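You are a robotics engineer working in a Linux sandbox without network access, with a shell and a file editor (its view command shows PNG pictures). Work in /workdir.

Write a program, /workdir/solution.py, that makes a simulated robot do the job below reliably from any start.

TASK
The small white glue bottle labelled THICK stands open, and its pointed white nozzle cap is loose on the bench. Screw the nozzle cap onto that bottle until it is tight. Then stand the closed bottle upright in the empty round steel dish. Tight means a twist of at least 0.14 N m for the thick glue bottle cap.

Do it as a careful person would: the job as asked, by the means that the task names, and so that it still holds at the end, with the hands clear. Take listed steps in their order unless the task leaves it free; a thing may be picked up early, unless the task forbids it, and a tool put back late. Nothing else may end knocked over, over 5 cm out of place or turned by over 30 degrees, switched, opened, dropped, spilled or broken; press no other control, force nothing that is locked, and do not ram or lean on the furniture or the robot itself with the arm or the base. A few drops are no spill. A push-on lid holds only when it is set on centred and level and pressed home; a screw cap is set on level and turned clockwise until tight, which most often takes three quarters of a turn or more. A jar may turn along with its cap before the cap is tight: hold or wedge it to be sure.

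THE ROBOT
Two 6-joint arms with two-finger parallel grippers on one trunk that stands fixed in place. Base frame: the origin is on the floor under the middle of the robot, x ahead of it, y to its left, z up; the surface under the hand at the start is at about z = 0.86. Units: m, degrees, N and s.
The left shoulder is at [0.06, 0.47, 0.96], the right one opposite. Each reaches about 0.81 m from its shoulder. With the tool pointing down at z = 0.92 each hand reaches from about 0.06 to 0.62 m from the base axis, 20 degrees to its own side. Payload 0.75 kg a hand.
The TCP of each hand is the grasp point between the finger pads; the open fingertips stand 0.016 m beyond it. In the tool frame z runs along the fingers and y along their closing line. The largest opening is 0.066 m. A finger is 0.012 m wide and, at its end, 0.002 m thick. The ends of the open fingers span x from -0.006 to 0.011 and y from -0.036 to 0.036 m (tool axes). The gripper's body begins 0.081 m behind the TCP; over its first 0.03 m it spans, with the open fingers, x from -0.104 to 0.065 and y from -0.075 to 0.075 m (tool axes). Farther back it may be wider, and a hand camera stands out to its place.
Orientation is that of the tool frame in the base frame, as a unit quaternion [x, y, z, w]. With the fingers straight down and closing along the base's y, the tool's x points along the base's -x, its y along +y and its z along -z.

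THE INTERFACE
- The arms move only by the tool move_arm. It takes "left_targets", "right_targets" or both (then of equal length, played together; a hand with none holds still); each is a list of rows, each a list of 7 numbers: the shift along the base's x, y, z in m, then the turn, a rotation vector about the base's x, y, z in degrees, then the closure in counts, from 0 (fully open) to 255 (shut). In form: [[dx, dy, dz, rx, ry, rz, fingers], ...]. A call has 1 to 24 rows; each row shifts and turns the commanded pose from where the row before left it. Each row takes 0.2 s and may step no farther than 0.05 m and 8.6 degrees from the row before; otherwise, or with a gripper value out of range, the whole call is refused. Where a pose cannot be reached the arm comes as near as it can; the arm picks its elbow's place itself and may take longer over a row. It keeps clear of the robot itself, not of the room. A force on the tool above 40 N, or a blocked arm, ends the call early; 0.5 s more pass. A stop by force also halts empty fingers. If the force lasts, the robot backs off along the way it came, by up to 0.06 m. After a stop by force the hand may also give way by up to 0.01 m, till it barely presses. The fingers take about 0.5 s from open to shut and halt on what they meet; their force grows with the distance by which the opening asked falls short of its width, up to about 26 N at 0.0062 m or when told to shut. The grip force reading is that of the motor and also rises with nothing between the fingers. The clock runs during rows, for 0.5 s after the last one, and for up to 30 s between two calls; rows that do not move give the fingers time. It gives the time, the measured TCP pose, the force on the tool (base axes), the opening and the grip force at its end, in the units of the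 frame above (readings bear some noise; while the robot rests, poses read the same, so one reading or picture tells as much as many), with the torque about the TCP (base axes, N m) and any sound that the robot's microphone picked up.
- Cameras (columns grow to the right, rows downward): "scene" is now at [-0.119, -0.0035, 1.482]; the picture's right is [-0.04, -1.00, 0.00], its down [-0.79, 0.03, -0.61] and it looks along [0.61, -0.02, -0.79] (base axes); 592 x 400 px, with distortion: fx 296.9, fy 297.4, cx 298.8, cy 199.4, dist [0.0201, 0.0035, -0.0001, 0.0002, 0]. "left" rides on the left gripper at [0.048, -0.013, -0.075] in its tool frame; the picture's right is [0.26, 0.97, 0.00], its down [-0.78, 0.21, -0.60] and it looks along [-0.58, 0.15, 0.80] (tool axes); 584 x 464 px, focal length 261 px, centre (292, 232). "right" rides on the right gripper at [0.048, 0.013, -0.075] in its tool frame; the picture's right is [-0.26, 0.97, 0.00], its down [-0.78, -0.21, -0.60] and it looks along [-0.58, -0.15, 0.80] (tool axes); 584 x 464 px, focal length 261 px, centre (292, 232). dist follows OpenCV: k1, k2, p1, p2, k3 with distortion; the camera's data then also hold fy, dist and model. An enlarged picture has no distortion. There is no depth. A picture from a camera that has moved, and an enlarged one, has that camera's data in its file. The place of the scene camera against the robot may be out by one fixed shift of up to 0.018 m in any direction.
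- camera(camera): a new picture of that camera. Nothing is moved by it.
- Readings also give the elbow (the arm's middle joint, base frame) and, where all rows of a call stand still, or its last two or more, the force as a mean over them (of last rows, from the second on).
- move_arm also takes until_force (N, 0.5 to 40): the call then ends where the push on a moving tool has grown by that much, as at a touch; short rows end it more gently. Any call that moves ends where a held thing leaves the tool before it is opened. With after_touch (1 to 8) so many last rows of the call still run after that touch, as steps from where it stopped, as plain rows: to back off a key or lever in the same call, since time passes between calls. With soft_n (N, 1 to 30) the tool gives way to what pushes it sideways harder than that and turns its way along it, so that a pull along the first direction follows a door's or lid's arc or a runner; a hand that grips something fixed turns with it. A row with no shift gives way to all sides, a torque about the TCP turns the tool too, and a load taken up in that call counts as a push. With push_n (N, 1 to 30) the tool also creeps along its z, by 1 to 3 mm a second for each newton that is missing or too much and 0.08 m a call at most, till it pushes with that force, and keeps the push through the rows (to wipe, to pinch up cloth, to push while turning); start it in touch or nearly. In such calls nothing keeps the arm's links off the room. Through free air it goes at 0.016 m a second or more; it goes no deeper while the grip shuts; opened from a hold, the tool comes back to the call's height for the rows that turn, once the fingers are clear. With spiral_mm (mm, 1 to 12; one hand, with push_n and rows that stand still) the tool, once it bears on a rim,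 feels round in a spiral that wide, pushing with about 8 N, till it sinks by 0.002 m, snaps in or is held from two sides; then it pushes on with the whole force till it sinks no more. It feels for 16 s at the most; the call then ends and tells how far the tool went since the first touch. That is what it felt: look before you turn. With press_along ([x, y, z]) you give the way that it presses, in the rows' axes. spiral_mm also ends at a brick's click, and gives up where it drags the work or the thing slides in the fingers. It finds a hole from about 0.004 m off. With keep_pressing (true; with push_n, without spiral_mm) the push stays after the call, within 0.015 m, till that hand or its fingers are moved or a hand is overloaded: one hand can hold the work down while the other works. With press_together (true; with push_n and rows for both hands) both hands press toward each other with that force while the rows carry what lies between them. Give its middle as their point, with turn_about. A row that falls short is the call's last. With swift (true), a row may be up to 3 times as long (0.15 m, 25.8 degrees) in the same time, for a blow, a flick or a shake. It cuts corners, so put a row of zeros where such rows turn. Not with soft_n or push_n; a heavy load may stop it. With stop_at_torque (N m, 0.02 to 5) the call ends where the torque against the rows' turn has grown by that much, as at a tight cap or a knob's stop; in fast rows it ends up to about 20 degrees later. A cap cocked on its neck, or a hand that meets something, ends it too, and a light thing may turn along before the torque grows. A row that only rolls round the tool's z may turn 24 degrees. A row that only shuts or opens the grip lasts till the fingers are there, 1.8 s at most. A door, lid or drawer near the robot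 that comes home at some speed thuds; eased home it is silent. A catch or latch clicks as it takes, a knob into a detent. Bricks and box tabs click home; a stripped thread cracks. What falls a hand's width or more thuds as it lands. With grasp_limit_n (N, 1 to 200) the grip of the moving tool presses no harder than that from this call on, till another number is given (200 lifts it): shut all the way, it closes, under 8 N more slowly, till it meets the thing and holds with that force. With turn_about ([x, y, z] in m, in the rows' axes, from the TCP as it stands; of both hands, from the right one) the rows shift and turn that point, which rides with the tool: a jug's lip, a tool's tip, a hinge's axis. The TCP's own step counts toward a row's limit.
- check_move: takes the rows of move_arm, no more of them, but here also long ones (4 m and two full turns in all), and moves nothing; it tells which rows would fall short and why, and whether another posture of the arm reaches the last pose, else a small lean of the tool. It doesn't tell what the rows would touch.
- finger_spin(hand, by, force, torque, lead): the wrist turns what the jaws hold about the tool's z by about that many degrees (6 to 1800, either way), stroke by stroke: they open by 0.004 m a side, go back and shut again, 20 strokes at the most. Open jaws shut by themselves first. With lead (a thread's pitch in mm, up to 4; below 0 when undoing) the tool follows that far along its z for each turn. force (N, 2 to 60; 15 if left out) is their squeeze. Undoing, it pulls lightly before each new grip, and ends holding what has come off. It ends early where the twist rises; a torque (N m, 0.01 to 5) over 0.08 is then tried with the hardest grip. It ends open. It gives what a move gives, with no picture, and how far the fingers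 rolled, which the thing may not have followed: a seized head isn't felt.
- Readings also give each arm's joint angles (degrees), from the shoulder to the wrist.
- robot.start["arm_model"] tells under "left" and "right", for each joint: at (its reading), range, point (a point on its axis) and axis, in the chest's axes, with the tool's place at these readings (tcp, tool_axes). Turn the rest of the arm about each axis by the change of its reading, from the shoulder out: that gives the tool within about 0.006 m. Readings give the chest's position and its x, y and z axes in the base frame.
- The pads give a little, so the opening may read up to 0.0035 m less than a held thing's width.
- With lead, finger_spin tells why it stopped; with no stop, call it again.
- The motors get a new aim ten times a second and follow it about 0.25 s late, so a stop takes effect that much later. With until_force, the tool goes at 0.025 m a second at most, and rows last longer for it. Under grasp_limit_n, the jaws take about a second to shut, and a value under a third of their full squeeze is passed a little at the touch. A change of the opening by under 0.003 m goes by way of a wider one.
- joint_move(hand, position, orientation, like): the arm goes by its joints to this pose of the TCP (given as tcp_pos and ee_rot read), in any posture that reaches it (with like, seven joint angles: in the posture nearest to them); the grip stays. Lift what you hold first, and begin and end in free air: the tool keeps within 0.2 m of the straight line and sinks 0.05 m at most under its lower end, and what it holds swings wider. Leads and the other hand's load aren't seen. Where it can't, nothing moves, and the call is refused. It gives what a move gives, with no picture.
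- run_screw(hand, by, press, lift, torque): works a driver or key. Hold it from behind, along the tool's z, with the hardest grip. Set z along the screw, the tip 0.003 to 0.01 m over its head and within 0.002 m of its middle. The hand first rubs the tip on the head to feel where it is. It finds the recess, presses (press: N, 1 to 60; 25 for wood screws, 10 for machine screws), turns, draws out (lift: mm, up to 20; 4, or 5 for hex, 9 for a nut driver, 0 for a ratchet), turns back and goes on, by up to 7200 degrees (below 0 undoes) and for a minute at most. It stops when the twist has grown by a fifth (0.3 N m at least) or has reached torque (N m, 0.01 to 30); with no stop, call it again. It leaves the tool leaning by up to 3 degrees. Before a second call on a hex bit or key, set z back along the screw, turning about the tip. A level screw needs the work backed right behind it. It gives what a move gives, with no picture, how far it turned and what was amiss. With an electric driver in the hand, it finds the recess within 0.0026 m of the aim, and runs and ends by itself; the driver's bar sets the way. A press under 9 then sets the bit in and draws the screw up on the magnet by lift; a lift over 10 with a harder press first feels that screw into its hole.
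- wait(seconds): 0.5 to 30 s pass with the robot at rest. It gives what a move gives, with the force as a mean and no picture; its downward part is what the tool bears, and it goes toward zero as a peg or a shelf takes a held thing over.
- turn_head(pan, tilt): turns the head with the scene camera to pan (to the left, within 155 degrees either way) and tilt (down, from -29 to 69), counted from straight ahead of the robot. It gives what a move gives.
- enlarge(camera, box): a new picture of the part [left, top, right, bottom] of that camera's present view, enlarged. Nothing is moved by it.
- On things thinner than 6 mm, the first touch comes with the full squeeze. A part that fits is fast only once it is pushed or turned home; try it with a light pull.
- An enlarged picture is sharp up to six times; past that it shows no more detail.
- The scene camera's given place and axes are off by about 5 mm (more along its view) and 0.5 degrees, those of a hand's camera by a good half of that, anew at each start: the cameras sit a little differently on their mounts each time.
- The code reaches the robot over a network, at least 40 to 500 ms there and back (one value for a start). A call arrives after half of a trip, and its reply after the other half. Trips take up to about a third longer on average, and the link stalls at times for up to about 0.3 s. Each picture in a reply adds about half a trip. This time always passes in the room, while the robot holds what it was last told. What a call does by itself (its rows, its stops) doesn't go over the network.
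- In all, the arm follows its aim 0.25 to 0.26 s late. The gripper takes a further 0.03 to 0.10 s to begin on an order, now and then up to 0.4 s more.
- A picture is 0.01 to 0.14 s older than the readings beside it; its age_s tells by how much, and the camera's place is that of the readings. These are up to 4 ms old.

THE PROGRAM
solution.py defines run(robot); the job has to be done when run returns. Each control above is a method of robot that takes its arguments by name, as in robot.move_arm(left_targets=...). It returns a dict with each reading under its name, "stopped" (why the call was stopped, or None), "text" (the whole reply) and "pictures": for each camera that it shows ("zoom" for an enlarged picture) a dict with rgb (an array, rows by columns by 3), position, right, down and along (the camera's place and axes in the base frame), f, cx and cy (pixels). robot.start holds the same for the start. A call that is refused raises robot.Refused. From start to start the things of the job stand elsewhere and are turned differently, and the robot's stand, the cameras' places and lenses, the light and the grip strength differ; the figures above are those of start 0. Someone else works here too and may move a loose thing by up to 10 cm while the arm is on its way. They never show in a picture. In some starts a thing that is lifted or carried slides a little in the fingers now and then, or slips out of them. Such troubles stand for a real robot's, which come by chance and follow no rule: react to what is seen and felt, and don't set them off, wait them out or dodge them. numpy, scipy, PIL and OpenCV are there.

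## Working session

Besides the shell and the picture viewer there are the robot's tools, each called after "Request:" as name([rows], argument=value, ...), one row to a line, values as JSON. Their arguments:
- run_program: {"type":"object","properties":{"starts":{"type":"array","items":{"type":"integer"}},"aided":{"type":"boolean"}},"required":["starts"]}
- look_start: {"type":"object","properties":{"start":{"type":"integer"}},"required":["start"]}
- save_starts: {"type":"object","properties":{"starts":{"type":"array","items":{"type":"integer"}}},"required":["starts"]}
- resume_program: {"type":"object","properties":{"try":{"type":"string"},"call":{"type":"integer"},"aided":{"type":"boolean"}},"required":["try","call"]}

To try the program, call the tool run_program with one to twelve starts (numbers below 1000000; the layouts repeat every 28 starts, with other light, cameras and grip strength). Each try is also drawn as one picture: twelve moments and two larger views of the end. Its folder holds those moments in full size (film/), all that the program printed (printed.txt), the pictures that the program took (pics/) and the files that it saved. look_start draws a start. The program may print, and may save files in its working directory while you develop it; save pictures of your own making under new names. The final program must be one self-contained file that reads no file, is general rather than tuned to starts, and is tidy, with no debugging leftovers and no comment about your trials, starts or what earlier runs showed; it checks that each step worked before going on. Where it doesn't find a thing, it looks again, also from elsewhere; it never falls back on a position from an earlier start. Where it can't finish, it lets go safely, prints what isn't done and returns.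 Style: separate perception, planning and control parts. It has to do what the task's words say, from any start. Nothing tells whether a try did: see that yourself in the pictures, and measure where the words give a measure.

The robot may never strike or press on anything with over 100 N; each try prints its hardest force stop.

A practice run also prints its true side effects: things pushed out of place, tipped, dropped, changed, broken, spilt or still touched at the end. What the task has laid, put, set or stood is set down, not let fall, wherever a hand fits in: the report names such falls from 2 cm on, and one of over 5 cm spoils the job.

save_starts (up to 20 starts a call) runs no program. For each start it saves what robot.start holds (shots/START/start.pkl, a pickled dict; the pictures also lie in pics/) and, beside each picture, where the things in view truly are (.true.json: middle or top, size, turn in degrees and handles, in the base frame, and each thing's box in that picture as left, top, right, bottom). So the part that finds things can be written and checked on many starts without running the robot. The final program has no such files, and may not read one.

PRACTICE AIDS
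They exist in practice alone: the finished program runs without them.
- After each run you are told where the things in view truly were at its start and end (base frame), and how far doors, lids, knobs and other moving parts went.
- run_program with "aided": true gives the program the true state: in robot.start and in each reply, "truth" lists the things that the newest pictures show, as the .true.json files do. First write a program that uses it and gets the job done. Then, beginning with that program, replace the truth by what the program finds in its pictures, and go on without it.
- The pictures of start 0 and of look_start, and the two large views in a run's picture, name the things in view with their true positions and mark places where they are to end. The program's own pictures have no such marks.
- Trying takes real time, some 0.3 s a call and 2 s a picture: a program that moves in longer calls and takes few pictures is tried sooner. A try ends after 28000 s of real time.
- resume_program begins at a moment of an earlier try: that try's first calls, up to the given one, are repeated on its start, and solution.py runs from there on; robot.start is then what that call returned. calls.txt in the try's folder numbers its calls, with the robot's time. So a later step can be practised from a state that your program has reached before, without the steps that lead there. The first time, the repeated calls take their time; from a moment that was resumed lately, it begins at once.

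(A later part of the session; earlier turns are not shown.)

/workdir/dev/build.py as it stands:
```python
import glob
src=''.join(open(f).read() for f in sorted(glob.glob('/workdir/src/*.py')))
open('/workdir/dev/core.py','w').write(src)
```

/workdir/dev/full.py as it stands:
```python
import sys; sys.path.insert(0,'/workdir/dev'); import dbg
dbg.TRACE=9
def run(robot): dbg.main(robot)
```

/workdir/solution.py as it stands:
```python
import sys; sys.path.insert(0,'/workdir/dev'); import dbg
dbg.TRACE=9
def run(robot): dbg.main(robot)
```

```bash
cd /workdir; cat src/d_ctrl.py
```

```text
# ======================================================================================
# Control: the arms
# ======================================================================================

class Hand:
    """One arm, moved in true (calibrated) poses, with the joints' stiction allowed for."""

    # How far each joint's command runs ahead of the joint before it moves.
    DEAD_BAND = np.radians([0.17, 0.92, 0.49, 0.2, 0.25, 0.22])
    # How far the shoulder hangs under its command, for each metre that the arm reaches out.
    SAG = np.radians([0, 2.7, 0, 0, 0, 0])
    # Fine moves use the joints that stick least: the waist, the elbow and the wrist's bend.
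    NIMBLE = np.array([1.0, 0.1, 1.0, 0.05, 1.0, 0.0])

    def __init__(self, robot, side, hands):
        self.robot, self.side, self.hands = robot, side, hands
        self.model = ArmModel(side, robot.start)
        self.chain = self.model.chain
        self.slack, self.closure, self.load = np.zeros(6), 0, None
        self.read(robot.start)

    def read(self, reply):
        value = {key[len(self.side) + 1:]: v for key, v in reply.items() if key.startswith(self.side + "_")}
        axes = Rotation.from_quat(value["ee_rot"]).as_matrix()
        self.q = self.chain.inverse(np.array(value["tcp_pos"]), axes,
                                    np.radians(value["joint angles"])[self.chain.index])[0]
        self.width = value["width"]
        self.twist = -float(np.array(value["moment"]) @ axes[:, 2])

    @property
    def posture(self):
        """The true joint angles."""
        return self.q + self.model.offsets

    @property
    def pose(self):
        return self.chain.forward(self.posture)[:2]

    @property
    def camera(self):
        return self.model.camera(self.q)

    @property
    def holding(self):
        return self.load is not None and self.width > 0.5 * self.load.width

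    @property
    def hinge(self):
        """The line about which a load can swing between the pads."""
        return self.point(PAD_MIDDLE), self.pose[1][:, 1]

    def point(self, spot):
        """Where a spot given in the tool's axes is."""
        position, axes = self.pose
        return position + axes @ spot

    def bearing(self, point):
        """Heading from the shoulder to a point, in degrees."""
        dx, dy = point[:2] - self.chain.shoulder[:2]
        return np.degrees(np.arctan2(dy, dx))

    def call(self, control, **arguments):
        try:
            reply = getattr(self.robot, control)(**arguments)
        except self.robot.Refused as refusal:
            raise Failure(f"the robot refused a call: {refusal}")
        for hand in self.hands:
            hand.read(reply)
        if reply["stopped"]:
            self.slack = np.zeros(6)
        for hand in self.hands:
            if hand.load is not None and not hand.holding:
                name, hand.load = hand.load.solid.name, None
                raise Failure(f"the {name} slipped out of the {hand.side} hand")
        if reply["stopped"]:
            raise Failure(f"the {self.side} arm was stopped: {reply['stopped']}")

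    def play(self, steps, rest=1, **options):
        """Play shifts and turns (m, degrees), cut into rows that are allowed, then rest for some rows."""
        rows = []
        for step in steps:
            count = int(np.ceil(max(np.linalg.norm(step[:3]) / 0.045, np.linalg.norm(step[3:]) / 8.3, 1)))
            rows += [[*map(float, step / count), self.closure]] * count
        rows += [[0.0] * 6 + [self.closure]] * rest
        for i in range(0, len(rows), 24):
            self.call("move_arm", **{self.side + "_targets": rows[i:i + 24]}, **options)

    def _step(self, before, after):
        (p0, r0, _), (p1, r1, _) = self.chain.forward(before), self.chain.forward(after)
        return np.r_[p1 - p0, np.degrees(turn_vector(r1 @ r0.T))]

    def _command(self, q):
        return q + self.DEAD_BAND * self.slack + self.SAG * self.chain.forward(q)[2][2]

    def follow(self, path):
        """Go through a list of true joint angles."""
        q, steps = self.q, []
        for target in np.array(path) - self.model.offsets:
            command = self._command(q)
            self.slack = np.where(np.abs(target - q) > 0.0005, np.sign(target - q), self.slack)
            steps.append(self._step(command, self._command(target)))
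            q = target
        self.play(steps)

    def move(self, position, axes):
        """Go straight to a pose; a second go makes up for what the arm fell short."""
        for _ in range(2):
            start, start_axes = self.pose
            rotation = turn_vector(axes @ start_axes.T)
            count = int(np.ceil(max(np.linalg.norm(position - start) / 0.012, np.linalg.norm(rotation) / 0.08, 1)))
            q, path = self.posture, []
            for t in np.arange(1, count + 1) / count:
                q, error = self.chain.inverse(start + t * (position - start), turn(t * rotation) @ start_axes, q)
                if error > 0.004:
                    raise Failure(f"a pose is out of the {self.side} hand's reach")
                path.append(q)
            self.follow(path)
            if np.linalg.norm(self.pose[0] - position) < 0.007:
                return

    def _nimble_step(self, q, spot, shift):
        _, axes, jacobian = self.chain.forward(q)
        rate = (jacobian[:3] - skew(axes @ spot) @ jacobian[3:]) * self.NIMBLE
        return self.NIMBLE * (rate.T @ np.linalg.solve(rate @ rate.T + 1e-5 * np.eye(3), shift))

    def poise(self, position, axes, spot, height):
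        """Go to where nudges that lower a spot of the tool by `height` end in a pose."""
        q = self.chain.inverse(position, axes, self.posture)[0]
        self.move(*self.chain.forward(q + self._nimble_step(q, spot, height * UP))[:2])

    def nudge(self, spot, shift):
        """Shift a spot of the tool a little."""
        before = self.q
        self.play([self._step(before, before + self._nimble_step(self.posture, spot, shift))])
        self.slack = np.where(np.abs(self.q - before) > 0.001, np.sign(self.q - before), self.slack)

    def home_in(self, spot, target, tolerance=0.0012):
        """Nudge a spot of the tool onto a target."""
        for _ in range(12):
            error = target - self.point(spot)
            if np.linalg.norm(error) < tolerance:
                return
            self.nudge(spot, np.clip(0.8 * error, -0.005, 0.005))
        if np.linalg.norm(target - self.point(spot)) > 0.004:
            raise Failure(f"the {self.side} hand is held up short of its aim")

    def lower(self, spot, target, beyond):
        """Nudge a spot of the tool down through a target, till it is `beyond` under it or bears on
        something. Gives its last height over the target."""
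        heights = []
        for _ in range(30):
            error = target - self.point(spot)
            heights.append(-error[2])
            patience = 5 if heights[-1] < 0.005 else 7
            if heights[-1] < -beyond or len(heights) >= patience and heights[-patience] - heights[-1] < 0.001:
                break
            self.nudge(spot, np.r_[0.7 * error[:2], -np.clip(heights[-1] / 3, 0.0017, 0.003)])
        return heights[-1]

    def roll(self, degrees, spot, **options):
        """Roll about the tool's z through a spot of the tool; positive is clockwise, seen from the wrist."""
        axes, count = self.chain.forward(self.q)[1], int(np.ceil(abs(degrees) / 8))
        lever = [axes @ yaw(degrees * i / count) @ spot for i in range(count + 1)]
        self.play([np.r_[a - b, axes[:, 2] * degrees / count] for a, b in zip(lever, lever[1:])], **options)
        self.slack[5] = np.sign(degrees) * self.chain.mirror

    def feel(self, degrees, spot):
        """Roll on a little, and give the twist that resists; the joint's friction is part of it."""
        self.roll(degrees, spot, rest=0)
        return self.twist

    def open(self, opening):
        self.load, self.closure = None, int(round(255 * (1 - opening / FULL_OPENING)))
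        self.play([], rest=4)

    def shut(self, grip):
        """Shut the fingers; they must stop at the width of the thing."""
        self.closure = 255
        self.play([], rest=8, grasp_limit_n=grip.force)
        if not grip.width - 0.008 < self.width < grip.width + 0.003:
            raise Failure(f"the {self.side} hand's fingers stopped at {1000 * self.width:.0f} mm")
```

```bash
cd /workdir; cat src/e_job.py
```

```text
# ======================================================================================
# Control: the steps of the job
# ======================================================================================

class Skills:
    """Moves that are guided by the cameras and checked."""

    def __init__(self, world, planner):
        self.world, self.planner = world, planner

    def travel(self, hand, position, axes):
        for posture in self.planner.route(hand, position, axes):
            hand.follow(joint_line(hand.posture, posture))

    def park(self, hand):
        """Take a hand out of the scene camera's view of the strip."""
        position = np.array([self.world.strip[0] + 0.03, hand.chain.shoulder[1], BENCH_Z + 0.19])
        if np.linalg.norm(hand.pose[0] - position) > 0.05:
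            self.travel(hand, position, tool_axes(0, 90))
        if hand.model.finger_shift is None:
            hand.open(0.044)
            self.world.measure_fingers(hand, 0.044)

    def back_off(self, hand, distance):
        """Draw a hand back along its fingers, as far as it can go."""
        position, axes = hand.pose
        for back in np.arange(distance, 0.01, -0.02):
            if comfort(hand.chain, hand.chain.posture(position - back * axes[:, 2], axes)) > 0:
                return hand.move(position - back * axes[:, 2], axes)

    def pick(self, name, stance):
        """Close in on a thing, looking again at each stage, and grip it."""
        hand, grip, thing = stance.hand, stance.grip, self.world.things[name]
        hand.open(grip.opening)
        self.travel(hand, *stance.tool_pose(thing.pose.squared(grip.height), grip.standoff))
        if self.world.has_moved(thing):
            raise Failure(f"the {name} has been moved")
        for back in (0.065, 0.035, 0.004):
            self.world.sight(hand, thing)
            aim = thing.pose.squared(grip.height)
            if self.planner.ease(stance, aim) < 0.05:
                raise Failure(f"there is no room to grip the {name} this way")
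            hand.move(*stance.tool_pose(aim, back))
        hand.home_in(grip.spot, thing.pose.at(grip.height))
        hand.shut(grip)
        hand.load = Load(thing.solid, thing.pose.within(*hand.pose), grip, hand.width)
        del self.world.things[name]

    def carry(self, hand, stance, goal, height):
        """Bring the load to some height over a goal, and look how it sits in the fingers."""
        self.travel(hand, *hand.load.tool_pose(stance, Pose(goal.foot + height * UP, goal.axis)))
        self.world.sight_load(hand)

    def stance_at(self, hand, goal):
        """The best stance at a goal for the way in which a hand holds its load. A thing that is
        stood down leaning a little rights itself, so the hand need not come in flat for it."""
        slant = hand.load.slant
        if goal.upright and 20 < slant < 150:
            slant = np.clip(slant, 40, 130)
        return self.planner.best_stance(hand, hand.load.grip, slant, goal)

    def put(self, hand, goal):
        """Set the load down at a goal and let go."""
        stance = self.stance_at(hand, goal)
        self.carry(hand, stance, goal, 0.03)
        self.set_down(hand, stance, goal)

    def set_down(self, hand, stance, goal):
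        load, grip = hand.load, stance.grip
        spot = load.pose.at(grip.height)
        hand.poise(*load.tool_pose(stance, goal), spot, 0.009)
        if hand.lower(spot, goal.at(grip.height), 0.0015) > 0.006:
            raise Failure(f"the {load.solid.name} does not come down to the bench")
        self.let_go(hand)

    def let_go(self, hand):
        load = hand.load
        self.world.things["cap" if load.solid is CAP else "bottle"] = Thing(load.solid, load.pose.out_of(*hand.pose))
        hand.open(load.grip.opening)
        self.back_off(hand, load.grip.standoff)

    def release(self, hand):
        """The last resort with a load: lower it where it is till it bears on something, and let go."""
        with suppress(Failure):
            hand.lower(PAD_MIDDLE, on_bench(hand.point(PAD_MIDDLE), 0.01), 0.0)
        if hand.holding:
            self.let_go(hand)

    def put_in_dish(self, hand):
        """Stand the load in the middle of the dish."""
        dish = self.world.things["dish"]
        for _ in range(3):
            stance = self.stance_at(hand, dish_floor(dish))
            if stance.ease < self.planner.POSSIBLE:
                raise Failure(f"the dish is out of the {hand.side} hand's reach")
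            self.carry(hand, stance, dish_floor(dish), 0.05)
            if not self.world.has_moved(dish):
                self.world.sight_dish(hand)
                hand.move(*hand.load.tool_pose(stance, Pose(dish_floor(dish).at(0.025), UP)))
                return self.set_down(hand, stance, dish_floor(dish))
        raise Failure("the dish keeps being moved")

    def _hover_over_neck(self, hand, bottle):
        """Bring the held cap over the bottle's neck, and measure both."""
        for _ in range(3):
            stance = self.planner.capping_stance(hand, bottle.spot)
            if stance.ease < 0.4:
                raise Failure("the bottle stands badly for setting the cap on")
            self.carry(hand, stance, Pose(bottle.pose.at(BOTTLE.height), UP), 0.025)
            if not self.world.has_moved(bottle):
                self.world.sight(hand, bottle)
                return stance
        raise Failure("the bottle keeps being moved")

    def _seat_cap(self, hand, bottle):
        """Lower the cap over the neck; where it meets the rim, lift it, look and try again."""
        load = hand.load
        for _ in range(5):
            self.world.sight_load(hand)
            self.world.sight(hand, bottle)
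            if not bottle.pose.upright:
                raise Failure("the bottle has fallen over")
            neck = bottle.pose.at(BOTTLE.height)
            if hand.lower(load.pose.foot, neck, 0.004) < -0.0025:
                return True
            hand.home_in(load.pose.foot, neck + 0.008 * UP, 0.002)
        return False

    def start_cap(self, hand):
        """Set the held cap on the bottle and turn it till the thread holds; the bottle becomes the load."""
        load, bottle = hand.load, self.world.things["bottle"]
        for _ in range(3):
            stance = self._hover_over_neck(hand, bottle)
            if angle_between(load.pose.axis, -UP) > 5 or not -0.002 < load.pose.at(0.007)[0] < 0.005:
                raise Failure("the cap sits askew in the fingers")
            hand.poise(*load.tool_pose(stance, Pose(bottle.pose.at(BOTTLE.height), UP)), load.pose.foot, 0.012)
            if self._seat_cap(hand, bottle):
                hand.roll(120, load.pose.foot, push_n=6)
                if self._lift_bottle(hand, bottle):
                    return
        raise Failure("the cap does not catch the bottle's thread")

    def _lift_bottle(self, hand, bottle):
        """Lift the cap a little, and see whether the bottle comes along."""
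        load = hand.load
        hand.home_in(load.pose.foot, hand.point(load.pose.foot) + 0.016 * UP, 0.003)
        cap = load.pose.out_of(*hand.pose)
        body = self.world.fit(hand, BODY, Pose(cap.at(-0.06), cap.axis), (0.02, 0.03))
        if (cap.foot - body.foot) @ cap.axis > BOTTLE.height:
            return False
        hand.load = Load(CLOSED, Pose(load.pose.at(-CAP_SEAT - 0.001), load.pose.axis), TOP_GRIP, load.width)
        self.world.last_bottle = CLOSED
        del self.world.things["bottle"]
        return True

    def _hold_body(self, hold, body):
        """Grip the body of the bottle that the other hand holds in the air."""
        hand, grip = hold.hand, hold.grip
        hand.open(FULL_OPENING)
        self.travel(hand, *hold.tool_pose(body, grip.standoff))
        for back, spans in ((0.075, (0.04, 0.06)), (0.04, (0.015, 0.03)), (0.006, (0.01, 0.02))):
            body = self.world.fit(hand, BODY, body, spans)
            hand.move(*hold.tool_pose(body, back))
        body = self.world.fit(hand, BODY, body, (0.006, 0.015))
        hand.home_in(grip.spot, body.at(grip.height), 0.0015)
        hand.shut(grip)
        hand.load = Load(CLOSED, body.within(*hand.pose), grip, hand.width)

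    def _grip_cap_anew(self, hand, holder, bottle):
        """While the other hand holds the body, grip the cap squarely and in the middle of the pads."""
        grip = TOP_GRIP
        for _ in range(3):
            bottle = self.world.fit(hand, CLOSED, bottle, (0.01, 0.02), holder.hinge)
            axes = hand.pose[1]
            if angle_between(axes[:, 2], -bottle.axis) > 3:
                axes = turn_onto(axes[:, 2], -bottle.axis) @ axes
                hand.move(bottle.at(grip.height) - axes @ grip.spot, axes)
            elif np.linalg.norm(hand.point(grip.spot) - bottle.at(grip.height)) < 0.0015:
                break
            hand.home_in(grip.spot, bottle.at(grip.height), 0.001)
        hand.shut(grip)
        hand.load = Load(CLOSED, bottle.within(*hand.pose), grip, hand.width)

    def _stroke(self, hand, holder, bottle):
        """One turn of the cap from a new grip; gives the twist that it was seen to bear. The wrist sticks
        at times and then reads high, so the measure is the lower readings of some short last steps,
        against those of the wrist turning freely."""
        spot = TOP_GRIP.spot
        hand.open(TOP_GRIP.opening)
        if hand.q[5] > 0:
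            hand.roll(-120 - np.degrees(hand.q[5]), spot)
        free = [hand.feel(3, spot) for _ in range(12)][1:]
        self._grip_cap_anew(hand, holder, bottle)
        twists, steps_left = free[:], 10
        while steps_left and hand.q[5] < np.radians(165) and hand.width > hand.load.width - 0.001:
            bears = steps_left < 10 or np.mean(twists[-6:]) - np.mean(free) > TWIST_ASKED
            twists.append(hand.feel(1.3 if bears else 4, spot))
            steps_left -= bears
        return float(np.percentile(twists[-10:], 30) - np.percentile(free, 30))

    def tighten(self, turner, holder):
        """Hold the body with one hand and turn the cap with the other till it is tight; gives the twist."""
        pose, turning, hold = self.planner.twisting_stances(turner, holder)
        self.carry(turner, turning, pose, 0.0)
        bottle = turner.load.pose.out_of(*turner.pose)
        self._hold_body(hold, bottle)
        twist = 0.0
        for _ in range(4):
            try:
                twist = max(twist, self._stroke(turner, holder, bottle))
                if twist > TWIST_AIM:
                    break
            except Failure:
                if not holder.holding:
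                    raise
        turner.open(TOP_GRIP.opening)
        self._grip_cap_anew(turner, holder, bottle)
        holder.open(FULL_OPENING)
        self.back_off(holder, hold.grip.standoff)
        self.park(holder)
        return twist


TWIST_ASKED, TWIST_AIM = 0.14, 0.18


def dish_floor(dish):
    return Pose(dish.pose.at(0.002), UP)


class Job:
    """Looks at the bench, does the next step that it calls for, and begins anew after any failure."""

    ROUNDS, REPEATS = 24, 6

    def __init__(self, robot):
        self.robot, self.hands = robot, []
        self.hands += [Hand(robot, side, self.hands) for side in ("left", "right")]
        self.left, self.right = self.hands
        self.world = World(robot, self.hands)
        self.planner = Planner(self.world)
        self.skills = Skills(self.world, self.planner)
        self.tight = False

    def face_bench(self):
        """Turn the head till the scene camera shows the bench."""
        for pan, tilt in ((0, 50), (0, 42), (15, 58), (-15, 58)):
            self.robot.turn_head(pan=pan, tilt=tilt)
            if self.world.find_bench():
                return True
        return False

    def survey(self):
        """Find the things with the scene camera; for what is missing, look from elsewhere."""
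        world = self.world
        for hand in self.hands:
            self.skills.park(hand)
        world.things = {}
        middle = np.mean(world.strip)
        world.search([world.scene_view(on_bench([middle + 0.01, y]), 0.16) for y in (-0.34, 0.0, 0.34)], True)
        for y in (-0.1, 0.1, -0.3, 0.3, -0.55, 0.55):
            if world.missing:
                hand, spot = self.left if y > 0 else self.right, on_bench([middle, y])
                axes = tool_axes(hand.bearing(spot) + np.sign(y) * 20, 90)
                self.skills.travel(hand, spot + 0.17 * UP + 0.09 * axes[:, 0], axes)
                world.search([world.hand_view(hand, spot, 0.3)], False)
                self.skills.park(hand)
        if world.missing:
            raise Failure("not found: the " + " and the ".join(world.missing))

    def shift(self, name, goals):
        """Take a thing to the first of some goals that a hand can manage."""
        plan = self.planner.transfer(self.hands, self.world.things[name], goals)
        if plan is None:
            return False
        stance, goal = plan
        self.skills.pick(name, stance)
        self.skills.put(stance.hand, goal)
        return True

    def stand_up(self, name, spots):
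        """Stand a thing on one of some spots or, if it lies badly for that, first lay it better."""
        thing = self.world.things[name]
        return (self.shift(name, (Pose(spot, UP) for spot in spots))
                or not thing.pose.upright and self.shift(name, self.planner.erectable_poses(self.hands, thing, spots)))

    def bring_to_right_hand(self, name):
        """Stand a thing where the right hand can work on it from above, or else move what is in the way."""
        things, other = self.world.things, "cap" if name == "bottle" else "bottle"
        if self.stand_up(name, self.planner.working_spots(self.right, things[name])):
            return
        if other in things and level_distance(things[other].spot, things[name].spot) < 0.12:
            spots = self.planner.working_spots(self.right, things[other])
            if self.stand_up(other, [spot for spot in spots if level_distance(spot, things[name].spot) > 0.14]):
                return
        raise Failure(f"no hand can move the {name}")

    def close_bottle(self):
        """Put the cap on if it is still loose on the bench, and screw it tight."""
        right, skills, things = self.right, self.skills, self.world.things
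        bottle = things["bottle"]
        if not bottle.pose.upright or self.planner.capping_stance(right, bottle.spot).ease < 0.6:
            return self.bring_to_right_hand("bottle")
        name, grip = ("bottle", replace(TOP_GRIP, standoff=0.05)) if self.world.closed else ("cap", CAP_GRIP)
        stance = self.planner.best_stance(right, grip, 90, things[name].pose)
        if not things[name].pose.upright or stance.ease < 0.35:
            return self.bring_to_right_hand(name)
        skills.pick(name, stance)
        if name == "cap":
            skills.start_cap(right)
        twist = skills.tighten(right, self.left)
        print(f"The cap is turned to a twist of {twist:.2f} N m.")
        self.tight = twist > TWIST_ASKED
        if self.tight and skills.stance_at(right, dish_floor(things["dish"])).ease > 0.45:
            skills.put_in_dish(right)
        else:
            self.put_aside(right, things["dish"].spot if self.tight else right.pose[0])

    def put_aside(self, hand, near):
        """Stand a hand's load on the free spot nearest to a point or, if that can't be done, lay it there."""
        spots = sorted(self.planner.free_spots(), key=lambda spot: level_distance(spot, near))
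        lying = [yaw(degrees)[:, 0] for degrees in range(0, 360, 45)]
        for spot, axis in chained(product(spots, [UP]), product(spots, lying)):
            goal = resting(hand.load.solid, spot, axis)
            if self.skills.stance_at(hand, goal).ease > 0.6:
                return self.skills.put(hand, goal)
        raise Failure(f"there is no place to set the {hand.load.solid.name} down")

    def deliver(self):
        """Bring the closed bottle to the dish, or at least nearer to it."""
        bottle, dish = self.world.things["bottle"], self.world.things["dish"]
        plan = self.planner.transfer(self.hands, bottle, [dish_floor(dish)])
        if plan is not None:
            self.skills.pick("bottle", plan[0])
            return self.skills.put_in_dish(plan[0].hand)
        spots = sorted(self.planner.free_spots(bottle), key=lambda spot: level_distance(spot, dish.spot))
        if not self.shift("bottle", (Pose(spot, UP) for spot in spots)):
            self.bring_to_right_hand("bottle")

    def clear(self, hand):
        """Set down what a hand still holds, and draw it back."""
        if hand.holding:
            with suppress(Failure):
                self.put_aside(hand, hand.pose[0])
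        if hand.holding:
            self.skills.release(hand)
        elif hand.pose[0][2] < BENCH_Z + 0.15:
            hand.open(min(max(hand.width + 0.02, 0.045), FULL_OPENING))
            self.skills.back_off(hand, 0.08)
        self.skills.park(hand)

    def recover(self):
        """After a failure: clear both hands, the empty one first."""
        if self.right.holding:
            self.left.load = None
        for hand in sorted(self.hands, key=lambda hand: hand.holding):
            try:
                self.clear(hand)
            except Failure as failure:
                print(f"While clearing up: {failure}.")

    @property
    def delivered(self):
        bottle, dish = self.world.things["bottle"], self.world.things["dish"]
        return bottle.pose.upright and level_distance(bottle.spot, dish.spot) < 0.017

    def advance(self):
        """Look at the bench and do the next step; tells whether the job was found done."""
        self.survey()
        self.tight = self.tight and self.world.closed
        if not self.tight:
            self.close_bottle()
        elif not self.delivered:
            self.deliver()
        else:
            return True
        return False

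    def run(self):
        failures = Counter()
        for _ in range(self.ROUNDS if self.face_bench() else 0):
            try:
                if self.advance():
                    print("Done: the bottle is closed tight and stands in the dish.")
                    return
            except Failure as failure:
                print(f"Beginning anew: {failure}.")
                self.recover()
                failures[str(failure)] += 1
                if failures[str(failure)] == 2:
                    self.world.calibration.untie_scene()
                if failures[str(failure)] == self.REPEATS:
                    break
        print("Not done: " + ("the bottle is not in the dish." if self.tight else
                              "the cap is not tight and the bottle is not in the dish."))


def run(robot):
    Job(robot).run()
```

```bash
cd /workdir; python3 dev/build.py; cp dev/core.py solution.py; ls runs | tail -14; cat dev/dbg.py; grep -n "FAILURE" runs/039_*/log.txt | cut -c1-260
```

```text
038_start40
038_start7
039_start28
039_start29
039_start30
039_start32
039_start35
039_start40
039_start41
039_start46
039_start47
039_start57
039_start62
039_start71
"""dev wrapper: runs core.Job with tracing"""
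import sys,time,pickle,traceback; sys.path.insert(0,'/workdir/dev')
from util import *
import core
TRACE=0
LOG=open('log.txt','w')
def log(*a): print(*a,file=LOG,flush=True)
def instrument(robot,job,drawing=True):
    t0=time.time()
    def tag(): return f"[{robot.n} t{robot.last.get('time') or ''}]"
    def wrap(cls,name,fmt=None):
        f=getattr(cls,name)
        def g(*a,**k):
            try: r=f(*a,**k)
            except Failure as e: log(tag(),name,'FAIL',e); raise
            if fmt: 
                s=fmt(r,*a,**k)
                if s: log(tag(),name,s)
            return r
        setattr(cls,name,staticmethod(g) if isinstance(cls.__dict__.get(name),staticmethod) else g)
    def tr(solid):
        t=robot.truth.get({'cap':CAPN,'dish':DISHN}.get(solid.name,BOT)); return t
    def err(solid,pose):
        t=tr(solid)
        if not t: return ''
        h=0.058 if solid in(CLOSED,BODY) else solid.height
        return f"err {(pose.at(h/2)-t['centre'])*1000} truetilt {t['tilt']}"
    fp=core.fit_pose
    def fit_pose(view,solid,guess,span,depth,**k):
        pose,q=fp(view,solid,guess,span,depth,**k)
        if drawing: draw(view,[(solid,pose)],f'{robot.n}_{solid.name[:3]}')
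        log(tag(),f'  fit {solid.name} span {span} q {q:.2f} share {visible_edges(view,solid,pose)[2]:.2f} shift {(pose.at(solid.anchor)-guess.at(solid.anchor))*1000} dtilt {angle_between(pose.axis,guess.axis):.1f}',err(solid,pose)); return pose,q
    core.fit_pose=fit_pose
    ff=core.fit_fingertips
    def fft(*a): r=ff(*a); log(tag(),'fingers',r[0]*1000,'%.2f'%r[1]); return r
    core.fit_fingertips=fft
    wrap(World,'_best_find',lambda r,w,v,s,u: f"{s[0].name} up={u} "+(f"{r.solid.name} {r.match:.2f} {r.spot[:2]*1000} {r.axis} {err(r.solid,resting(r.solid,r.spot,r.axis))}" if r else 'None'))
    wrap(World,'sight',lambda r,w,h,t: f"mark {t.mark} cost {w.calibration.cost:.0f} off {np.degrees(h.model.offsets)} {err(t.solid,t.pose)}")
    wrap(World,'sight_load',lambda r,w,h,*a: f"foot {h.load.pose.foot*1000} axis {h.load.pose.axis} w {h.width*1000:.1f}")
    wrap(Planner,'transfer',lambda r,*a: r and f"{r[0].hand.side} slant {r[0].slant} ease {r[0].ease:.2f} goal {r[1].foot} {r[1].axis}")
    wrap(Planner,'twisting_stances',lambda r,*a: f"{r[0].at(0.068)} {r[0].axis}")
    wrap(Skills,'travel',lambda r,s,h,p,A: f"{h.side} to {p*1000} miss {(h.pose[0]-p)*1000} q {np.degrees(h.q).round()}")
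    wrap(Skills,'pick',lambda r,s,n,st: f"{n} slant {st.slant} ease {st.ease:.2f} w {st.hand.width*1000:.1f} foot {st.hand.load.pose.foot*1000}")
    wrap(Hand,'home_in',lambda r,h,s,t,*a: f"{(t-h.point(s))*1000}")
    trace=[]
    wrap(Hand,'nudge',lambda r,h,s,d: trace.append(('n',h.point(s))))
    def path(t): s=' '.join(k+'%.1f,%.1f,%.1f'%tuple((p-t)*1000) for k,p in trace[-TRACE:] if TRACE and np.linalg.norm(p-t)<0.025); trace.clear(); return s
    wrap(Hand,'lower',lambda r,h,s,t,*b: f"{(h.point(s)-t)*1000} <{path(t)}> tilt {h.load.pose.out_of(*h.pose).tilt:.1f} F {robot.last.get(h.side+'_force')}")
    wrap(Hand,'roll',lambda r,h,d,s,**k: abs(d)>20 and f"{d} tcp {h.pose[0]*1000} twist {h.twist:.2f}")
    felt=[]
    def feel(r,h,d,s): felt.append(f"{r*100:.0f}"+(f"/{h.width*1000:.1f}" if h.load and abs(h.width-h.load.width)>0.00015 else ''))
    wrap(Hand,'feel',feel)
    def yaws(): robot.camera(camera='right'); return f"yaw cap {robot.truth[CAPN]['yaw']} bot {robot.truth[BOT]['yaw']}" if CAPN in robot.truth and BOT in robot.truth else ''
    def flush(): s=' '.join(felt); felt.clear(); return s
    wrap(Skills,'_grip_cap_anew',lambda r,s,h,o,b: f"free: {flush()} | q6 {np.degrees(h.q[5]):.0f} cap at {h.load.pose.at(h.load.grip.height)*1000} axis {h.load.pose.axis} {yaws()}")
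    wrap(Skills,'_stroke',lambda r,s,h,o,b: f"{r:.3f}: {flush()} | q6 {np.degrees(h.q[5]):.0f} {yaws()}")
    wrap(Hand,'shut',lambda r,h,g: f"{h.side} w {h.width*1000:.1f} f {robot.last.get(h.side+'_grasp_force')}")
    wrap(Skills,'_lift_bottle',lambda r,*a: str(r))
    call=Hand.call
    def c(h,control,**k):
        try: call(h,control,**k)
        finally:
            e=extra(robot.last)
            if 'heard' in e or 'stopped' in e: log(tag(),'   !!',e[:300])
    Hand.call=c
    sv=Job.survey
    def survey(j):
        for h in j.hands: j.skills.park(h)
        snap(robot,j,f'state_{robot.n}.pkl'); log(tag(),'--- survey'); sv(j)
    Job.survey=survey
def snap(robot,job,name):
    w=job.world; w.robot=job.robot=None
    for h in job.hands: h.robot=None
    pickle.dump(job,open(name,'wb')); w.robot=job.robot=robot
    for h in job.hands: h.robot=robot
def main(robot,state=None,**k):
    robot=Spy(robot); t=time.time()
    if state:
        job=pickle.load(open(state,'rb')); job.world.robot=robot
        for h in job.hands: h.robot=robot
        job.hands[0].call('wait',seconds=0.5)
    else: job=Job(robot)
    instrument(robot,job,**k)
    job.run()
    print('calls',robot.n,'real %.0f s'%(time.time()-t),'cpu %.0f'%time.process_time())
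def restore(robot,state,**k):
    robot=Spy(robot); job=pickle.load(open(state,'rb')); job.world.robot=robot
    for h in job.hands: h.robot=robot
    job.hands[0].call('wait',seconds=0.5); instrument(robot,job,**k); return robot,job
def _finit(self,*a):
    Exception.__init__(self,*a); log('FAILURE',*a,'@',' < '.join(f'{f.name}:{f.lineno}' for f in traceback.extract_stack()[-2::-1] if 'core' in f.filename))
core.Failure.__init__=_finit
runs/039_start30/log.txt:87:FAILURE the closed bottle does not come down to the bench @ set_down:1365 < put_in_dish:1392 < deliver:1627 < advance:1666 < run:1675
runs/039_start35/log.txt:16:FAILURE the right camera does not show the bottle where it should be @ fit:813 < sight:821 < pick:1331 < shift:1569 < stand_up:1576 < bring_to_right_hand:1582 < close_bottle:1595 < advance:1664 < run:1675
runs/039_start41/log.txt:16:FAILURE the right camera does not show the bottle where it should be @ fit:813 < sight:821 < pick:1331 < shift:1569 < stand_up:1576 < bring_to_right_hand:1582 < close_bottle:1595 < advance:1664 < run:1675
runs/039_start71/log.txt:12:FAILURE the bottle has been moved @ pick:1329 < shift:1569 < stand_up:1576 < bring_to_right_hand:1582 < close_bottle:1595 < advance:1664 < run:1675
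```

Request:
run_program(starts=[100,101,102])

```text
start 100: the program ran to its end; ended at 286 s after 240 calls; force stops 0; side effects: none; picture: runs/040_start100/film.png
truly, at the start (base frame, m): thick glue bottle middle [0.401, -0.075, 0.889], turned -176.0 degrees; screw dish top [0.315, 0.068, 0.862], turned -175.0 degrees; steel screw dish middle [0.315, 0.068, 0.869], turned -175.0 degrees; thick glue bottle cap middle [0.35, -0.13, 0.881], turned -90.0 degrees; green battery middle [0.51, -0.135, 0.887], turned -90.0 degrees; black spare pickup middle [0.54, -0.21, 0.873], turned -90.0 degrees; bass thumbwheel middle [0.661, 0.112, 0.971], turned to 0.0 degrees (shut 0.0, open 360.0); soldering iron middle [0.641, -0.335, 0.904], turned 0.0 degrees; soldering iron stand middle [0.63, -0.335, 0.889], turned -90.0 degrees; tailpiece middle [0.7, -0.01, 0.966], turned to -0.0 degrees (shut 0.0, open 110.0); black test probe middle [0.665, -0.258, 0.868], turned 180.0 degrees; red test probe middle [0.671, -0.236, 0.868], turned 180.0 degrees
truly, at the end (base frame, m): thick glue bottle middle [0.316, 0.066, 0.893], turned -99.0 degrees; screw dish top [0.315, 0.068, 0.862], turned -175.0 degrees; pickup screw middle [0.51, 0.491, 0.865], turned -90.0 degrees; pickup screw middle [0.51, 0.521, 0.865], turned -90.0 degrees; guitar bridge middle [0.545, 0.485, 0.869], turned -10.0 degrees; felt oil pad middle [0.535, 0.68, 0.877], turned -90.0 degrees; green buffing compound bar middle [0.603, 0.432, 0.871], turned -84.0 degrees; soldering iron cord middle [0.61, -0.475, 0.868]; soldering iron middle [0.641, -0.335, 0.904], turned 0.0 degrees; thick glue bottle cap middle [0.316, 0.066, 0.935], turned 177.0 degrees; old toothbrush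 middle [0.615, 0.58, 0.871], turned -88.0 degrees; black spare pickup middle [0.54, -0.21, 0.873], turned -90.0 degrees
truly, parts that move: bass thumbwheel turns from 0 (shut) to 360 (open) degrees: 0 at the start, 0 to 0 on the way, 0 at the end; tailpiece turns from 0 (shut) to 110 (open) degrees: -0 at the start, -0 to -0 on the way, -0 at the end; top tool chest drawer slides from 0 (shut) to 375 (open) mm: 0 at the start, 0 to 0 on the way, 0 at the end; treble thumbwheel turns from 0 (shut) to 360 (open) degrees: 0 at the start, 0 to 0 on the way, 0 at the end; neck volume knob turns from 0 (shut) to 300 (open) degrees: 0 at the start, 0 to 0 on the way, 0 at the end
The cap is turned to a twist of 0.22 N m.
Done: the bottle is closed tight and stands in the dish.

start 101: the program ran to its end; ended at 435 s after 277 calls; force stops 0; side effects: none; picture: runs/040_start101/film.png
truly, at the start (base frame, m): thick glue bottle middle [0.443, -0.035, 0.889], turned 110.0 degrees; screw dish top [0.449, 0.189, 0.862], turned -118.0 degrees; thick glue bottle cap middle [0.45, -0.13, 0.881], turned -90.0 degrees; steel screw dish middle [0.449, 0.189, 0.869], turned -118.0 degrees; green battery middle [0.61, -0.135, 0.887], turned -90.0 degrees; black spare pickup middle [0.64, -0.21, 0.873], turned -90.0 degrees
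truly, at the end (base frame, m): thick glue bottle middle [0.449, 0.188, 0.893], turned -156.0 degrees; screw dish top [0.449, 0.189, 0.862], turned -118.0 degrees; thick glue bottle cap middle [0.449, 0.188, 0.935], turned 174.0 degrees; pickup screw middle [0.61, 0.491, 0.865], turned -90.0 degrees; pickup screw middle [0.61, 0.521, 0.865], turned -90.0 degrees; steel screw dish middle [0.449, 0.189, 0.869], turned -118.0 degrees; guitar bridge middle [0.645, 0.485, 0.869], turned -10.0 degrees; felt oil pad middle [0.635, 0.68, 0.877], turned -90.0 degrees; pickup selector switch middle [0.7, 0.316, 0.967], turned to -0.0 degrees (shut -22.0, open 22.0); green buffing compound bar middle [0.703, 0.432, 0.871], turned -84.0 degrees; soldering iron cord middle [0.71, -0.475, 0.868]; soldering iron middle [0.741, -0.335, 0.904], turned 0.0 degrees; old toothbrush middle [0.715, 0.58, 0.871], turned -88.0 degrees; black spare pickup middle [0.64, -0.21, 0.873], turned -90.0 degrees
truly, parts that move: pickup selector switch turns from -22 (shut) to 22 (open) degrees: -0 at the start, -0 to -0 on the way, -0 at the end; tailpiece turns from 0 (shut) to 110 (open) degrees: -0 at the start, -0 to -0 on the way, -0 at the end; bass thumbwheel turns from 0 (shut) to 360 (open) degrees: 0 at the start, 0 to 0 on the way, 0 at the end; top tool chest drawer slides from 0 (shut) to 375 (open) mm: 0 at the start, 0 to 0 on the way, 0 at the end; treble thumbwheel turns from 0 (shut) to 360 (open) degrees: 0 at the start, 0 to 0 on the way, 0 at the end
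The cap is turned to a twist of 0.22 N m.
Beginning anew: the left hand is held up short of its aim.
Done: the bottle is closed tight and stands in the dish.

start 102: the program ran to its end; ended at 320 s after 249 calls; force stops 0; side effects: none; picture: runs/040_start102/film.png
truly, at the start (base frame, m): thick glue bottle middle [0.541, -0.023, 0.889], turned -45.0 degrees; screw dish top [0.487, 0.073, 0.862], turned 28.0 degrees; thick glue bottle cap middle [0.45, -0.08, 0.881], turned -90.0 degrees; steel screw dish middle [0.487, 0.073, 0.869], turned 28.0 degrees; green battery middle [0.61, -0.085, 0.887], turned -90.0 degrees; black spare pickup middle [0.64, -0.16, 0.873], turned -90.0 degrees
truly, at the end (base frame, m): thick glue bottle middle [0.485, 0.072, 0.893], turned 0.0 degrees; screw dish top [0.486, 0.073, 0.862], turned 28.0 degrees; pickup screw middle [0.61, 0.541, 0.865], turned -90.0 degrees; pickup screw middle [0.61, 0.571, 0.865], turned -90.0 degrees; guitar bridge middle [0.645, 0.535, 0.869], turned -10.0 degrees; pickup selector switch middle [0.7, 0.366, 0.967], turned to -0.0 degrees (shut -22.0, open 22.0); green buffing compound bar middle [0.703, 0.482, 0.871], turned -84.0 degrees; soldering iron cord middle [0.71, -0.425, 0.868]; felt oil pad middle [0.635, 0.73, 0.877], turned -90.0 degrees; thick glue bottle cap middle [0.485, 0.072, 0.935], turned -49.0 degrees; spare volume pot middle [0.664, -0.675, 0.873], turned -90.0 degrees
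truly, parts that move: pickup selector switch turns from -22 (shut) to 22 (open) degrees: -0 at the start, -0 to -0 on the way, -0 at the end; spare pot's shaft turns from 0 (shut) to 300 (open) degrees: 0 at the start, 0 to 0 on the way, 0 at the end; tailpiece turns from 0 (shut) to 110 (open) degrees: -0 at the start, -0 to -0 on the way, -0 at the end; bass thumbwheel turns from 0 (shut) to 360 (open) degrees: 0 at the start, 0 to 0 on the way, 0 at the end; treble thumbwheel turns from 0 (shut) to 360 (open) degrees: 0 at the start, 0 to 0 on the way, 0 at the end; neck volume knob turns from 0 (shut) to 300 (open) degrees: 0 at the start, 0 to 0 on the way, 0 at the end; top tool chest drawer slides from 0 (shut) to 375 (open) mm: 0 at the start, 0 to 0 on the way, 0 at the end; second tool chest drawer slides from 0 (shut) to 375 (open) mm: 0 at the start, 0 to 0 on the way, 0 at the end
The cap is turned to a twist of 0.39 N m.
Done: the bottle is closed tight and stands in the dish.
```

```bash
cd /workdir; sed -n 62,100p runs/039_start30/log.txt | cut -c1-330; ls runs/040_start101 runs/040_start101/pics | head -30; wc -l runs/040_start101/calls.txt; sed -n 195,280p runs/040_start101/calls.txt | cut -c1-150
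```

```text
[161 t218.9] travel right to [ 367.34 -118.25  957.01] miss [-0.71  0.45 -1.7 ] q [49. 23. 78.  0. 79.  6.]
[162 t]   fit closed bottle span 0.008 q 0.93 share 0.81 shift [ 1.99  0.9  -2.38] dtilt 6.7 err [ 3.01 -1.7   0.03] truetilt 7
[162 t] sight_load foot [-3.2  -1.54 67.59] axis [ 0.11  0.03 -0.99] w 16.6
[171 t230.7] lower [0.59 0.33 0.87] <n0.6,-0.3,8.3 n1.7,1.0,6.4 n1.7,0.9,4.3 n0.8,0.1,1.1 n0.8,0.1,0.9 n0.7,0.1,0.9 n0.7,0.2,0.8 n0.6,0.3,0.9> tilt 0.8 F [11.6, 11.3, 16.3]
[175 t242.7] travel right to [ 285.09 -470.1  1050.  ] miss [-2.33  1.18  3.69] q [  0. -26. 117.   0.  89.   2.]
[175 t242.7] --- survey
[178 t] _best_find dish up=True dish 0.93 [396.79 -26.31] [0. 0. 1.] err [ 0.79 -1.31 -0.25] truetilt 0
[178 t] _best_find bottle up=True closed bottle 0.76 [ 365.79 -118.07] [0. 0. 1.] err [ 3.79 -2.07  0.  ] truetilt 0
[178 t] transfer left slant 45 ease 0.96 goal [ 0.4  -0.03  0.86] [0. 0. 1.]
[181 t254.3] travel left to [365.79 -47.36 969.37] miss [ 0.11  0.46 -4.27] q [ 51.  29.  78.  40.  43. -62.]
[182 t] _best_find closed bottle up=True closed bottle 0.77 [ 365.57 -118.07] [0. 0. 1.] err [ 3.57 -2.07  0.  ] truetilt 0
[183 t]   fit closed bottle span 0.05 q 0.98 share 1.00 shift [-7.52  1.86 -7.91] dtilt 1.2 err [-3.52  0.06 -7.9 ] truetilt 0
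[183 t] sight mark 7 cost 6 off [-0.51 -0.34 -0.24  0.78 -0.21  0.94] err [ 2.23 -0.92  0.04] truetilt 0
[185 t]   fit closed bottle span 0.015 q 0.96 share 1.00 shift [-0.55 -0.29  0.08] dtilt 0.0 err [ 1.68 -1.21  0.12] truetilt 0
[185 t] sight mark 7 cost 6 off [-0.76 -0.33 -0.22  1.34  0.36 -0.2 ] err [ 1.07  0.21 -0.02] truetilt 0
[187 t]   fit closed bottle span 0.015 q 0.96 share 1.00 shift [ 0.23 -0.34  0.24] dtilt 0.4 err [ 1.35 -0.24  0.22] truetilt 0
[187 t] sight mark 7 cost 11 off [-0.8  -0.13 -0.43  1.39  0.45 -0.15] err [ 1.63 -0.25 -0.66] truetilt 0
[192 t268.2] home_in [ 0.04  0.59 -0.03]
[193 t271.8] shut left w 28.6 f 15.9
[193 t271.8] pick bottle slant 45 ease 0.96 w 28.6 foot [25.99  0.33 25.76]
[196 t279.6] travel left to [395.07 -25.4  947.93] miss [0.05 0.73 5.7 ] q [ 68.  33.  75. -48.  51.  75.]
[197 t]   fit closed bottle span 0.008 q 0.95 share 0.88 shift [ 1.24 -0.81 -5.98] dtilt 1.3 err [ 4.4  -0.58  4.07] truetilt 2
[197 t] sight_load foot [30.73  0.13 28.68] axis [-0.72 -0.   -0.69] w 28.4
[198 t] _best_find dish up=True dish 0.67 [393.61 -25.53] [0. 0. 1.] err [-2.39 -0.53 -0.25] truetilt 0
[208 t292.9] lower [ 0.22 -0.86  7.38] <n0.5,0.6,7.7 n0.9,-0.6,7.5 n1.0,-1.1,7.3 n1.1,-1.3,7.3 n0.9,-1.2,7.4 n0.7,-0.9,7.3 n0.2,-0.9,7.4> tilt 1.1 F [4.7, -14.9, 13.5]
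FAILURE the closed bottle does not come down to the bench @ set_down:1365 < put_in_dish:1392 < deliver:1627 < advance:1666 < run:1675
[211 t300.0] travel left to [ 443.98 -120.48  932.03] miss [ 0.32  0.42 -0.38] q [ 53.  51.  46.  24.  42. -35.]
[212 t]   fit closed bottle span 0.008 q 0.84 share 0.93 shift [ 0.46 -1.04 -0.46] dtilt 1.6 err [ 1.73 -0.09  0.17] truetilt 1
[212 t] sight_load foot [29.88  0.2  29.77] axis [-0.7  -0.   -0.71] w 28.4
[223 t314.1] lower [ 0.01 -0.78  0.63] <n0.4,-1.5,9.5 n0.1,-0.2,6.0 n-0.3,0.2,4.0 n-0.6,0.2,2.1 n-0.2,0.4,1.1 n0.9,-1.8,0.7 n0.7,-1.9,0.7 n0.2,-1.1,0.6 n0.0,-0.8,0.6> tilt 0.2 F [9.0, -11.8, 7.9]
[229 t329.9] travel left to [ 283.83  469.9  1050.  ] miss [-1.78 -1.43  4.47] q [  1. -26. 117.  -2.  89.   1.]
[229 t329.9] --- survey
[232 t] _best_find dish up=True dish 0.93 [394.68 -24.74] [0. 0. 1.] err [-1.32  0.26 -0.25] truetilt 0
[232 t] _best_find bottle up=True closed bottle 0.75 [ 443.43 -121.13] [0. 0. 1.] err [ 1.43 -0.13  0.  ] truetilt 0
[232 t] transfer right slant 75 ease 1.00 goal [ 0.39 -0.02  0.86] [0. 0. 1.]
[234 t338.9] travel right to [ 427.13 -137.43  994.49] miss [0.63 1.77 0.29] q [42. 18. 80.  1. 68. -1.]
[235 t] _best_find closed bottle up=True closed bottle 0.65 [ 443.92 -121.68] [0. 0. 1.] err [ 1.92 -0.68  0.  ] truetilt 0
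[236 t]   fit closed bottle span 0.015 q 0.98 share 1.00 shift [ 0.77 -1.76 -0.93] dtilt 1.0 err [ 2.36 -2.09 -0.92] truetilt 0
[236 t] sight mark 9 cost 13 off [-0.18  0.13 -0.1   0.04 -0.21  0.21] err [ 2.17 -0.8  -0.36] truetilt 0
runs/040_start101:
calls.txt
film
film.png
pics
printed.txt
solution.py

runs/040_start101/pics:
000_left.json
000_left.png
000_right.json
000_right.png
000_scene.json
000_scene.png
002_scene.json
002_scene.png
007_zoom.json
007_zoom.png
011_zoom.json
011_zoom.png
012_zoom.json
012_zoom.png
013_zoom.json
013_zoom.png
014_zoom.json
014_zoom.png
018_zoom.json
018_zoom.png
020_zoom.json
277 runs/040_start101/calls.txt
195 294.9 s move_arm
196 296.2 s move_arm
197 297.5 s move_arm
198 298.7 s move_arm
199 300.0 s move_arm
200 301.3 s move_arm
201 302.5 s move_arm
202 303.8 s move_arm
203 306.5 s move_arm
204 309.0 s move_arm
205 310.5 s move_arm
206 316.2 s move_arm
207 321.6 s move_arm
208 322.0 s enlarge
209 322.5 s enlarge
210 323.0 s enlarge
211 327.0 s move_arm
212 332.8 s move_arm
213 333.1 s enlarge
214 333.8 s enlarge
215 336.6 s move_arm
216 336.9 s enlarge
217 339.3 s move_arm
218 339.6 s enlarge
219 342.0 s move_arm
220 343.3 s move_arm
221 344.6 s move_arm
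222 345.8 s move_arm
223 347.1 s move_arm
224 348.3 s move_arm
225 349.6 s move_arm
226 350.8 s move_arm
227 352.0 s move_arm
228 353.2 s move_arm
229 354.5 s move_arm
230 355.8 s move_arm
231 357.1 s move_arm
232 359.0 s move_arm
233 361.4 s move_arm
234 362.9 s move_arm
235 368.7 s move_arm
236 369.1 s enlarge
237 369.6 s enlarge
238 370.1 s enlarge
239 374.2 s move_arm
240 379.9 s move_arm
241 380.2 s enlarge
242 380.9 s enlarge
243 383.4 s move_arm
244 383.8 s enlarge
245 386.1 s move_arm
246 386.4 s enlarge
247 388.9 s move_arm
248 390.1 s move_arm
249 391.5 s move_arm
250 392.7 s move_arm
251 393.9 s move_arm
252 395.2 s move_arm
253 396.5 s move_arm
254 397.8 s move_arm
255 401.1 s move_arm
256 402.6 s move_arm
257 406.3 s move_arm
258 406.6 s enlarge
259 407.5 s enlarge
260 408.3 s enlarge
261 410.3 s move_arm
262 411.8 s move_arm
263 413.0 s move_arm
264 414.3 s move_arm
265 415.6 s move_arm
266 416.8 s move_arm
267 418.1 s move_arm
268 419.4 s move_arm
269 420.6 s move_arm
270 421.8 s move_arm
271 423.7 s move_arm
272 426.6 s move_arm
273 428.0 s move_arm
274 433.1 s move_arm
275 433.5 s enlarge
276 434.0 s enlarge
277 434.5 s enlarge
```

```bash
cd /workdir; cp dev/full.py solution.py; for s in 35 41; do echo == $s; sed -n 8,24p runs/039_start$s/log.txt | cut -c1-220; done
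```

```text
== 35
[12 t] _best_find cap up=True cap 0.81 [ 368.49 -131.32] [0. 0. 1.] err [18.49 -1.32  0.32] truetilt 0
[12 t] transfer right slant 75 ease 1.00 goal [ 0.33 -0.06  0.86] [0. 0. 1.]
[15 t27.7] travel right to [375.66 -23.29 994.49] miss [ 1.14 -0.11 -2.09] q [54. 29. 63.  2. 74. -6.]
[16 t] _best_find bottle up=True bottle 0.71 [386.88  -3.27] [0. 0. 1.] err [18.88  0.73 -0.25] truetilt 0
[17 t]   fit bottle span 0.05 q 0.96 share 1.00 shift [-16.59   6.68   1.24] dtilt 1.9 err [2.92 7.54 0.99] truetilt 0
[17 t] sight mark 3 cost 9 off [-1.01 -0.01  0.03  0.36  1.42  1.67] err [ 5.13 -2.46 -0.42] truetilt 0
[19 t]   fit bottle span 0.015 q 0.20 share 1.00 shift [13.06 -2.47 11.48] dtilt 1.7 err [-49.75 -68.61  11.06] truetilt 0
[20 t]   fit bottle span 0.05 q 0.30 share 0.85 shift [-6.44 28.14 35.93] dtilt 2.4 err [-69.65 -38.01  35.52] truetilt 0
FAILURE the right camera does not show the bottle where it should be @ fit:813 < sight:821 < pick:1331 < shift:1569 < stand_up:1576 < bring_to_right_hand:1582 < close_bottle:1595 < advance:1664 < run:1675
[20 t] sight FAIL the right camera does not show the bottle where it should be
[20 t] pick FAIL the right camera does not show the bottle where it should be
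[24 t42.4] travel right to [ 242.11 -470.   1050.  ] miss [-0.89 -0.03  3.22] q [  1. -35. 122.  -0.  90.  -1.]
[24 t42.4] --- survey
[27 t] _best_find dish up=True dish 0.93 [382.64 106.55] [0. 0. 1.] err [ 3.64 -2.45 -0.25] truetilt 0
[27 t] _best_find bottle up=True bottle 0.66 [441.9   59.39] [0. 0. 1.] err [ 5.9  -0.61 -0.25] truetilt 0
[27 t] _best_find cap up=True cap 0.79 [ 355.88 -132.16] [0. 0. 1.] err [ 5.88 -2.16  0.32] truetilt 0
[27 t] transfer left slant 60 ease 0.93 goal [ 0.36 -0.04  0.86] [0. 0. 1.]
== 41
[12 t] _best_find cap up=True cap 0.77 [362.52 -69.43] [0. 0. 1.] err [12.52 10.57  0.32] truetilt 0
[12 t] transfer right slant 75 ease 1.00 goal [ 0.31 -0.14  0.86] [0. 0. 1.]
[15 t28.4] travel right to [267.08  23.37 994.49] miss [ 1.52 -1.17  2.81] q [66. 26. 67.  2. 72. -9.]
[16 t] _best_find bottle up=True bottle 0.71 [273.57  45.39] [0. 0. 1.] err [10.57 14.39 -0.25] truetilt 0
[17 t]   fit bottle span 0.05 q 0.92 share 1.00 shift [-19.77 -10.26   5.14] dtilt 5.4 err [-10.61   4.97   4.95] truetilt 0
[17 t] sight mark 3 cost 22 off [ 0.85  0.35  0.01 -4.86  0.29 -1.74] err [ 4.47 -4.63 -0.16] truetilt 0
[19 t]   fit bottle span 0.015 q 0.14 share 1.00 shift [-17.63  -6.18   1.54] dtilt 4.1 err [-74.15  31.39   1.4 ] truetilt 0
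[20 t]   fit bottle span 0.05 q 0.37 share 1.00 shift [-48.29  22.23 -20.41] dtilt 4.0 err [-104.82   59.83  -20.55] truetilt 0
FAILURE the right camera does not show the bottle where it should be @ fit:813 < sight:821 < pick:1331 < shift:1569 < stand_up:1576 < bring_to_right_hand:1582 < close_bottle:1595 < advance:1664 < run:1675
[20 t] sight FAIL the right camera does not show the bottle where it should be
[20 t] pick FAIL the right camera does not show the bottle where it should be
[24 t43.4] travel right to [ 242.32 -470.2  1050.  ] miss [ 0.16 -1.51  1.09] q [ -1. -34. 122.   5.  91.   1.]
[24 t43.4] --- survey
[27 t] _best_find dish up=True dish 0.84 [381.77 299.73] [0. 0. 1.] err [ 9.77  3.73 -0.25] truetilt 0
[27 t] _best_find bottle up=True bottle 0.67 [331.49 -16.53] [0. 0. 1.] err [ 7.49 -4.53 -0.25] truetilt 0
[27 t] _best_find cap up=True cap 0.75 [356.05 -85.91] [0. 0. 1.] err [ 6.05 -5.91  0.32] truetilt 0
[31 t54.3] travel right to [355.66 -84.46 958.  ] miss [-1.56 -2.67 -5.93] q [ 52.  27.  72.   5.  81. -51.]
```

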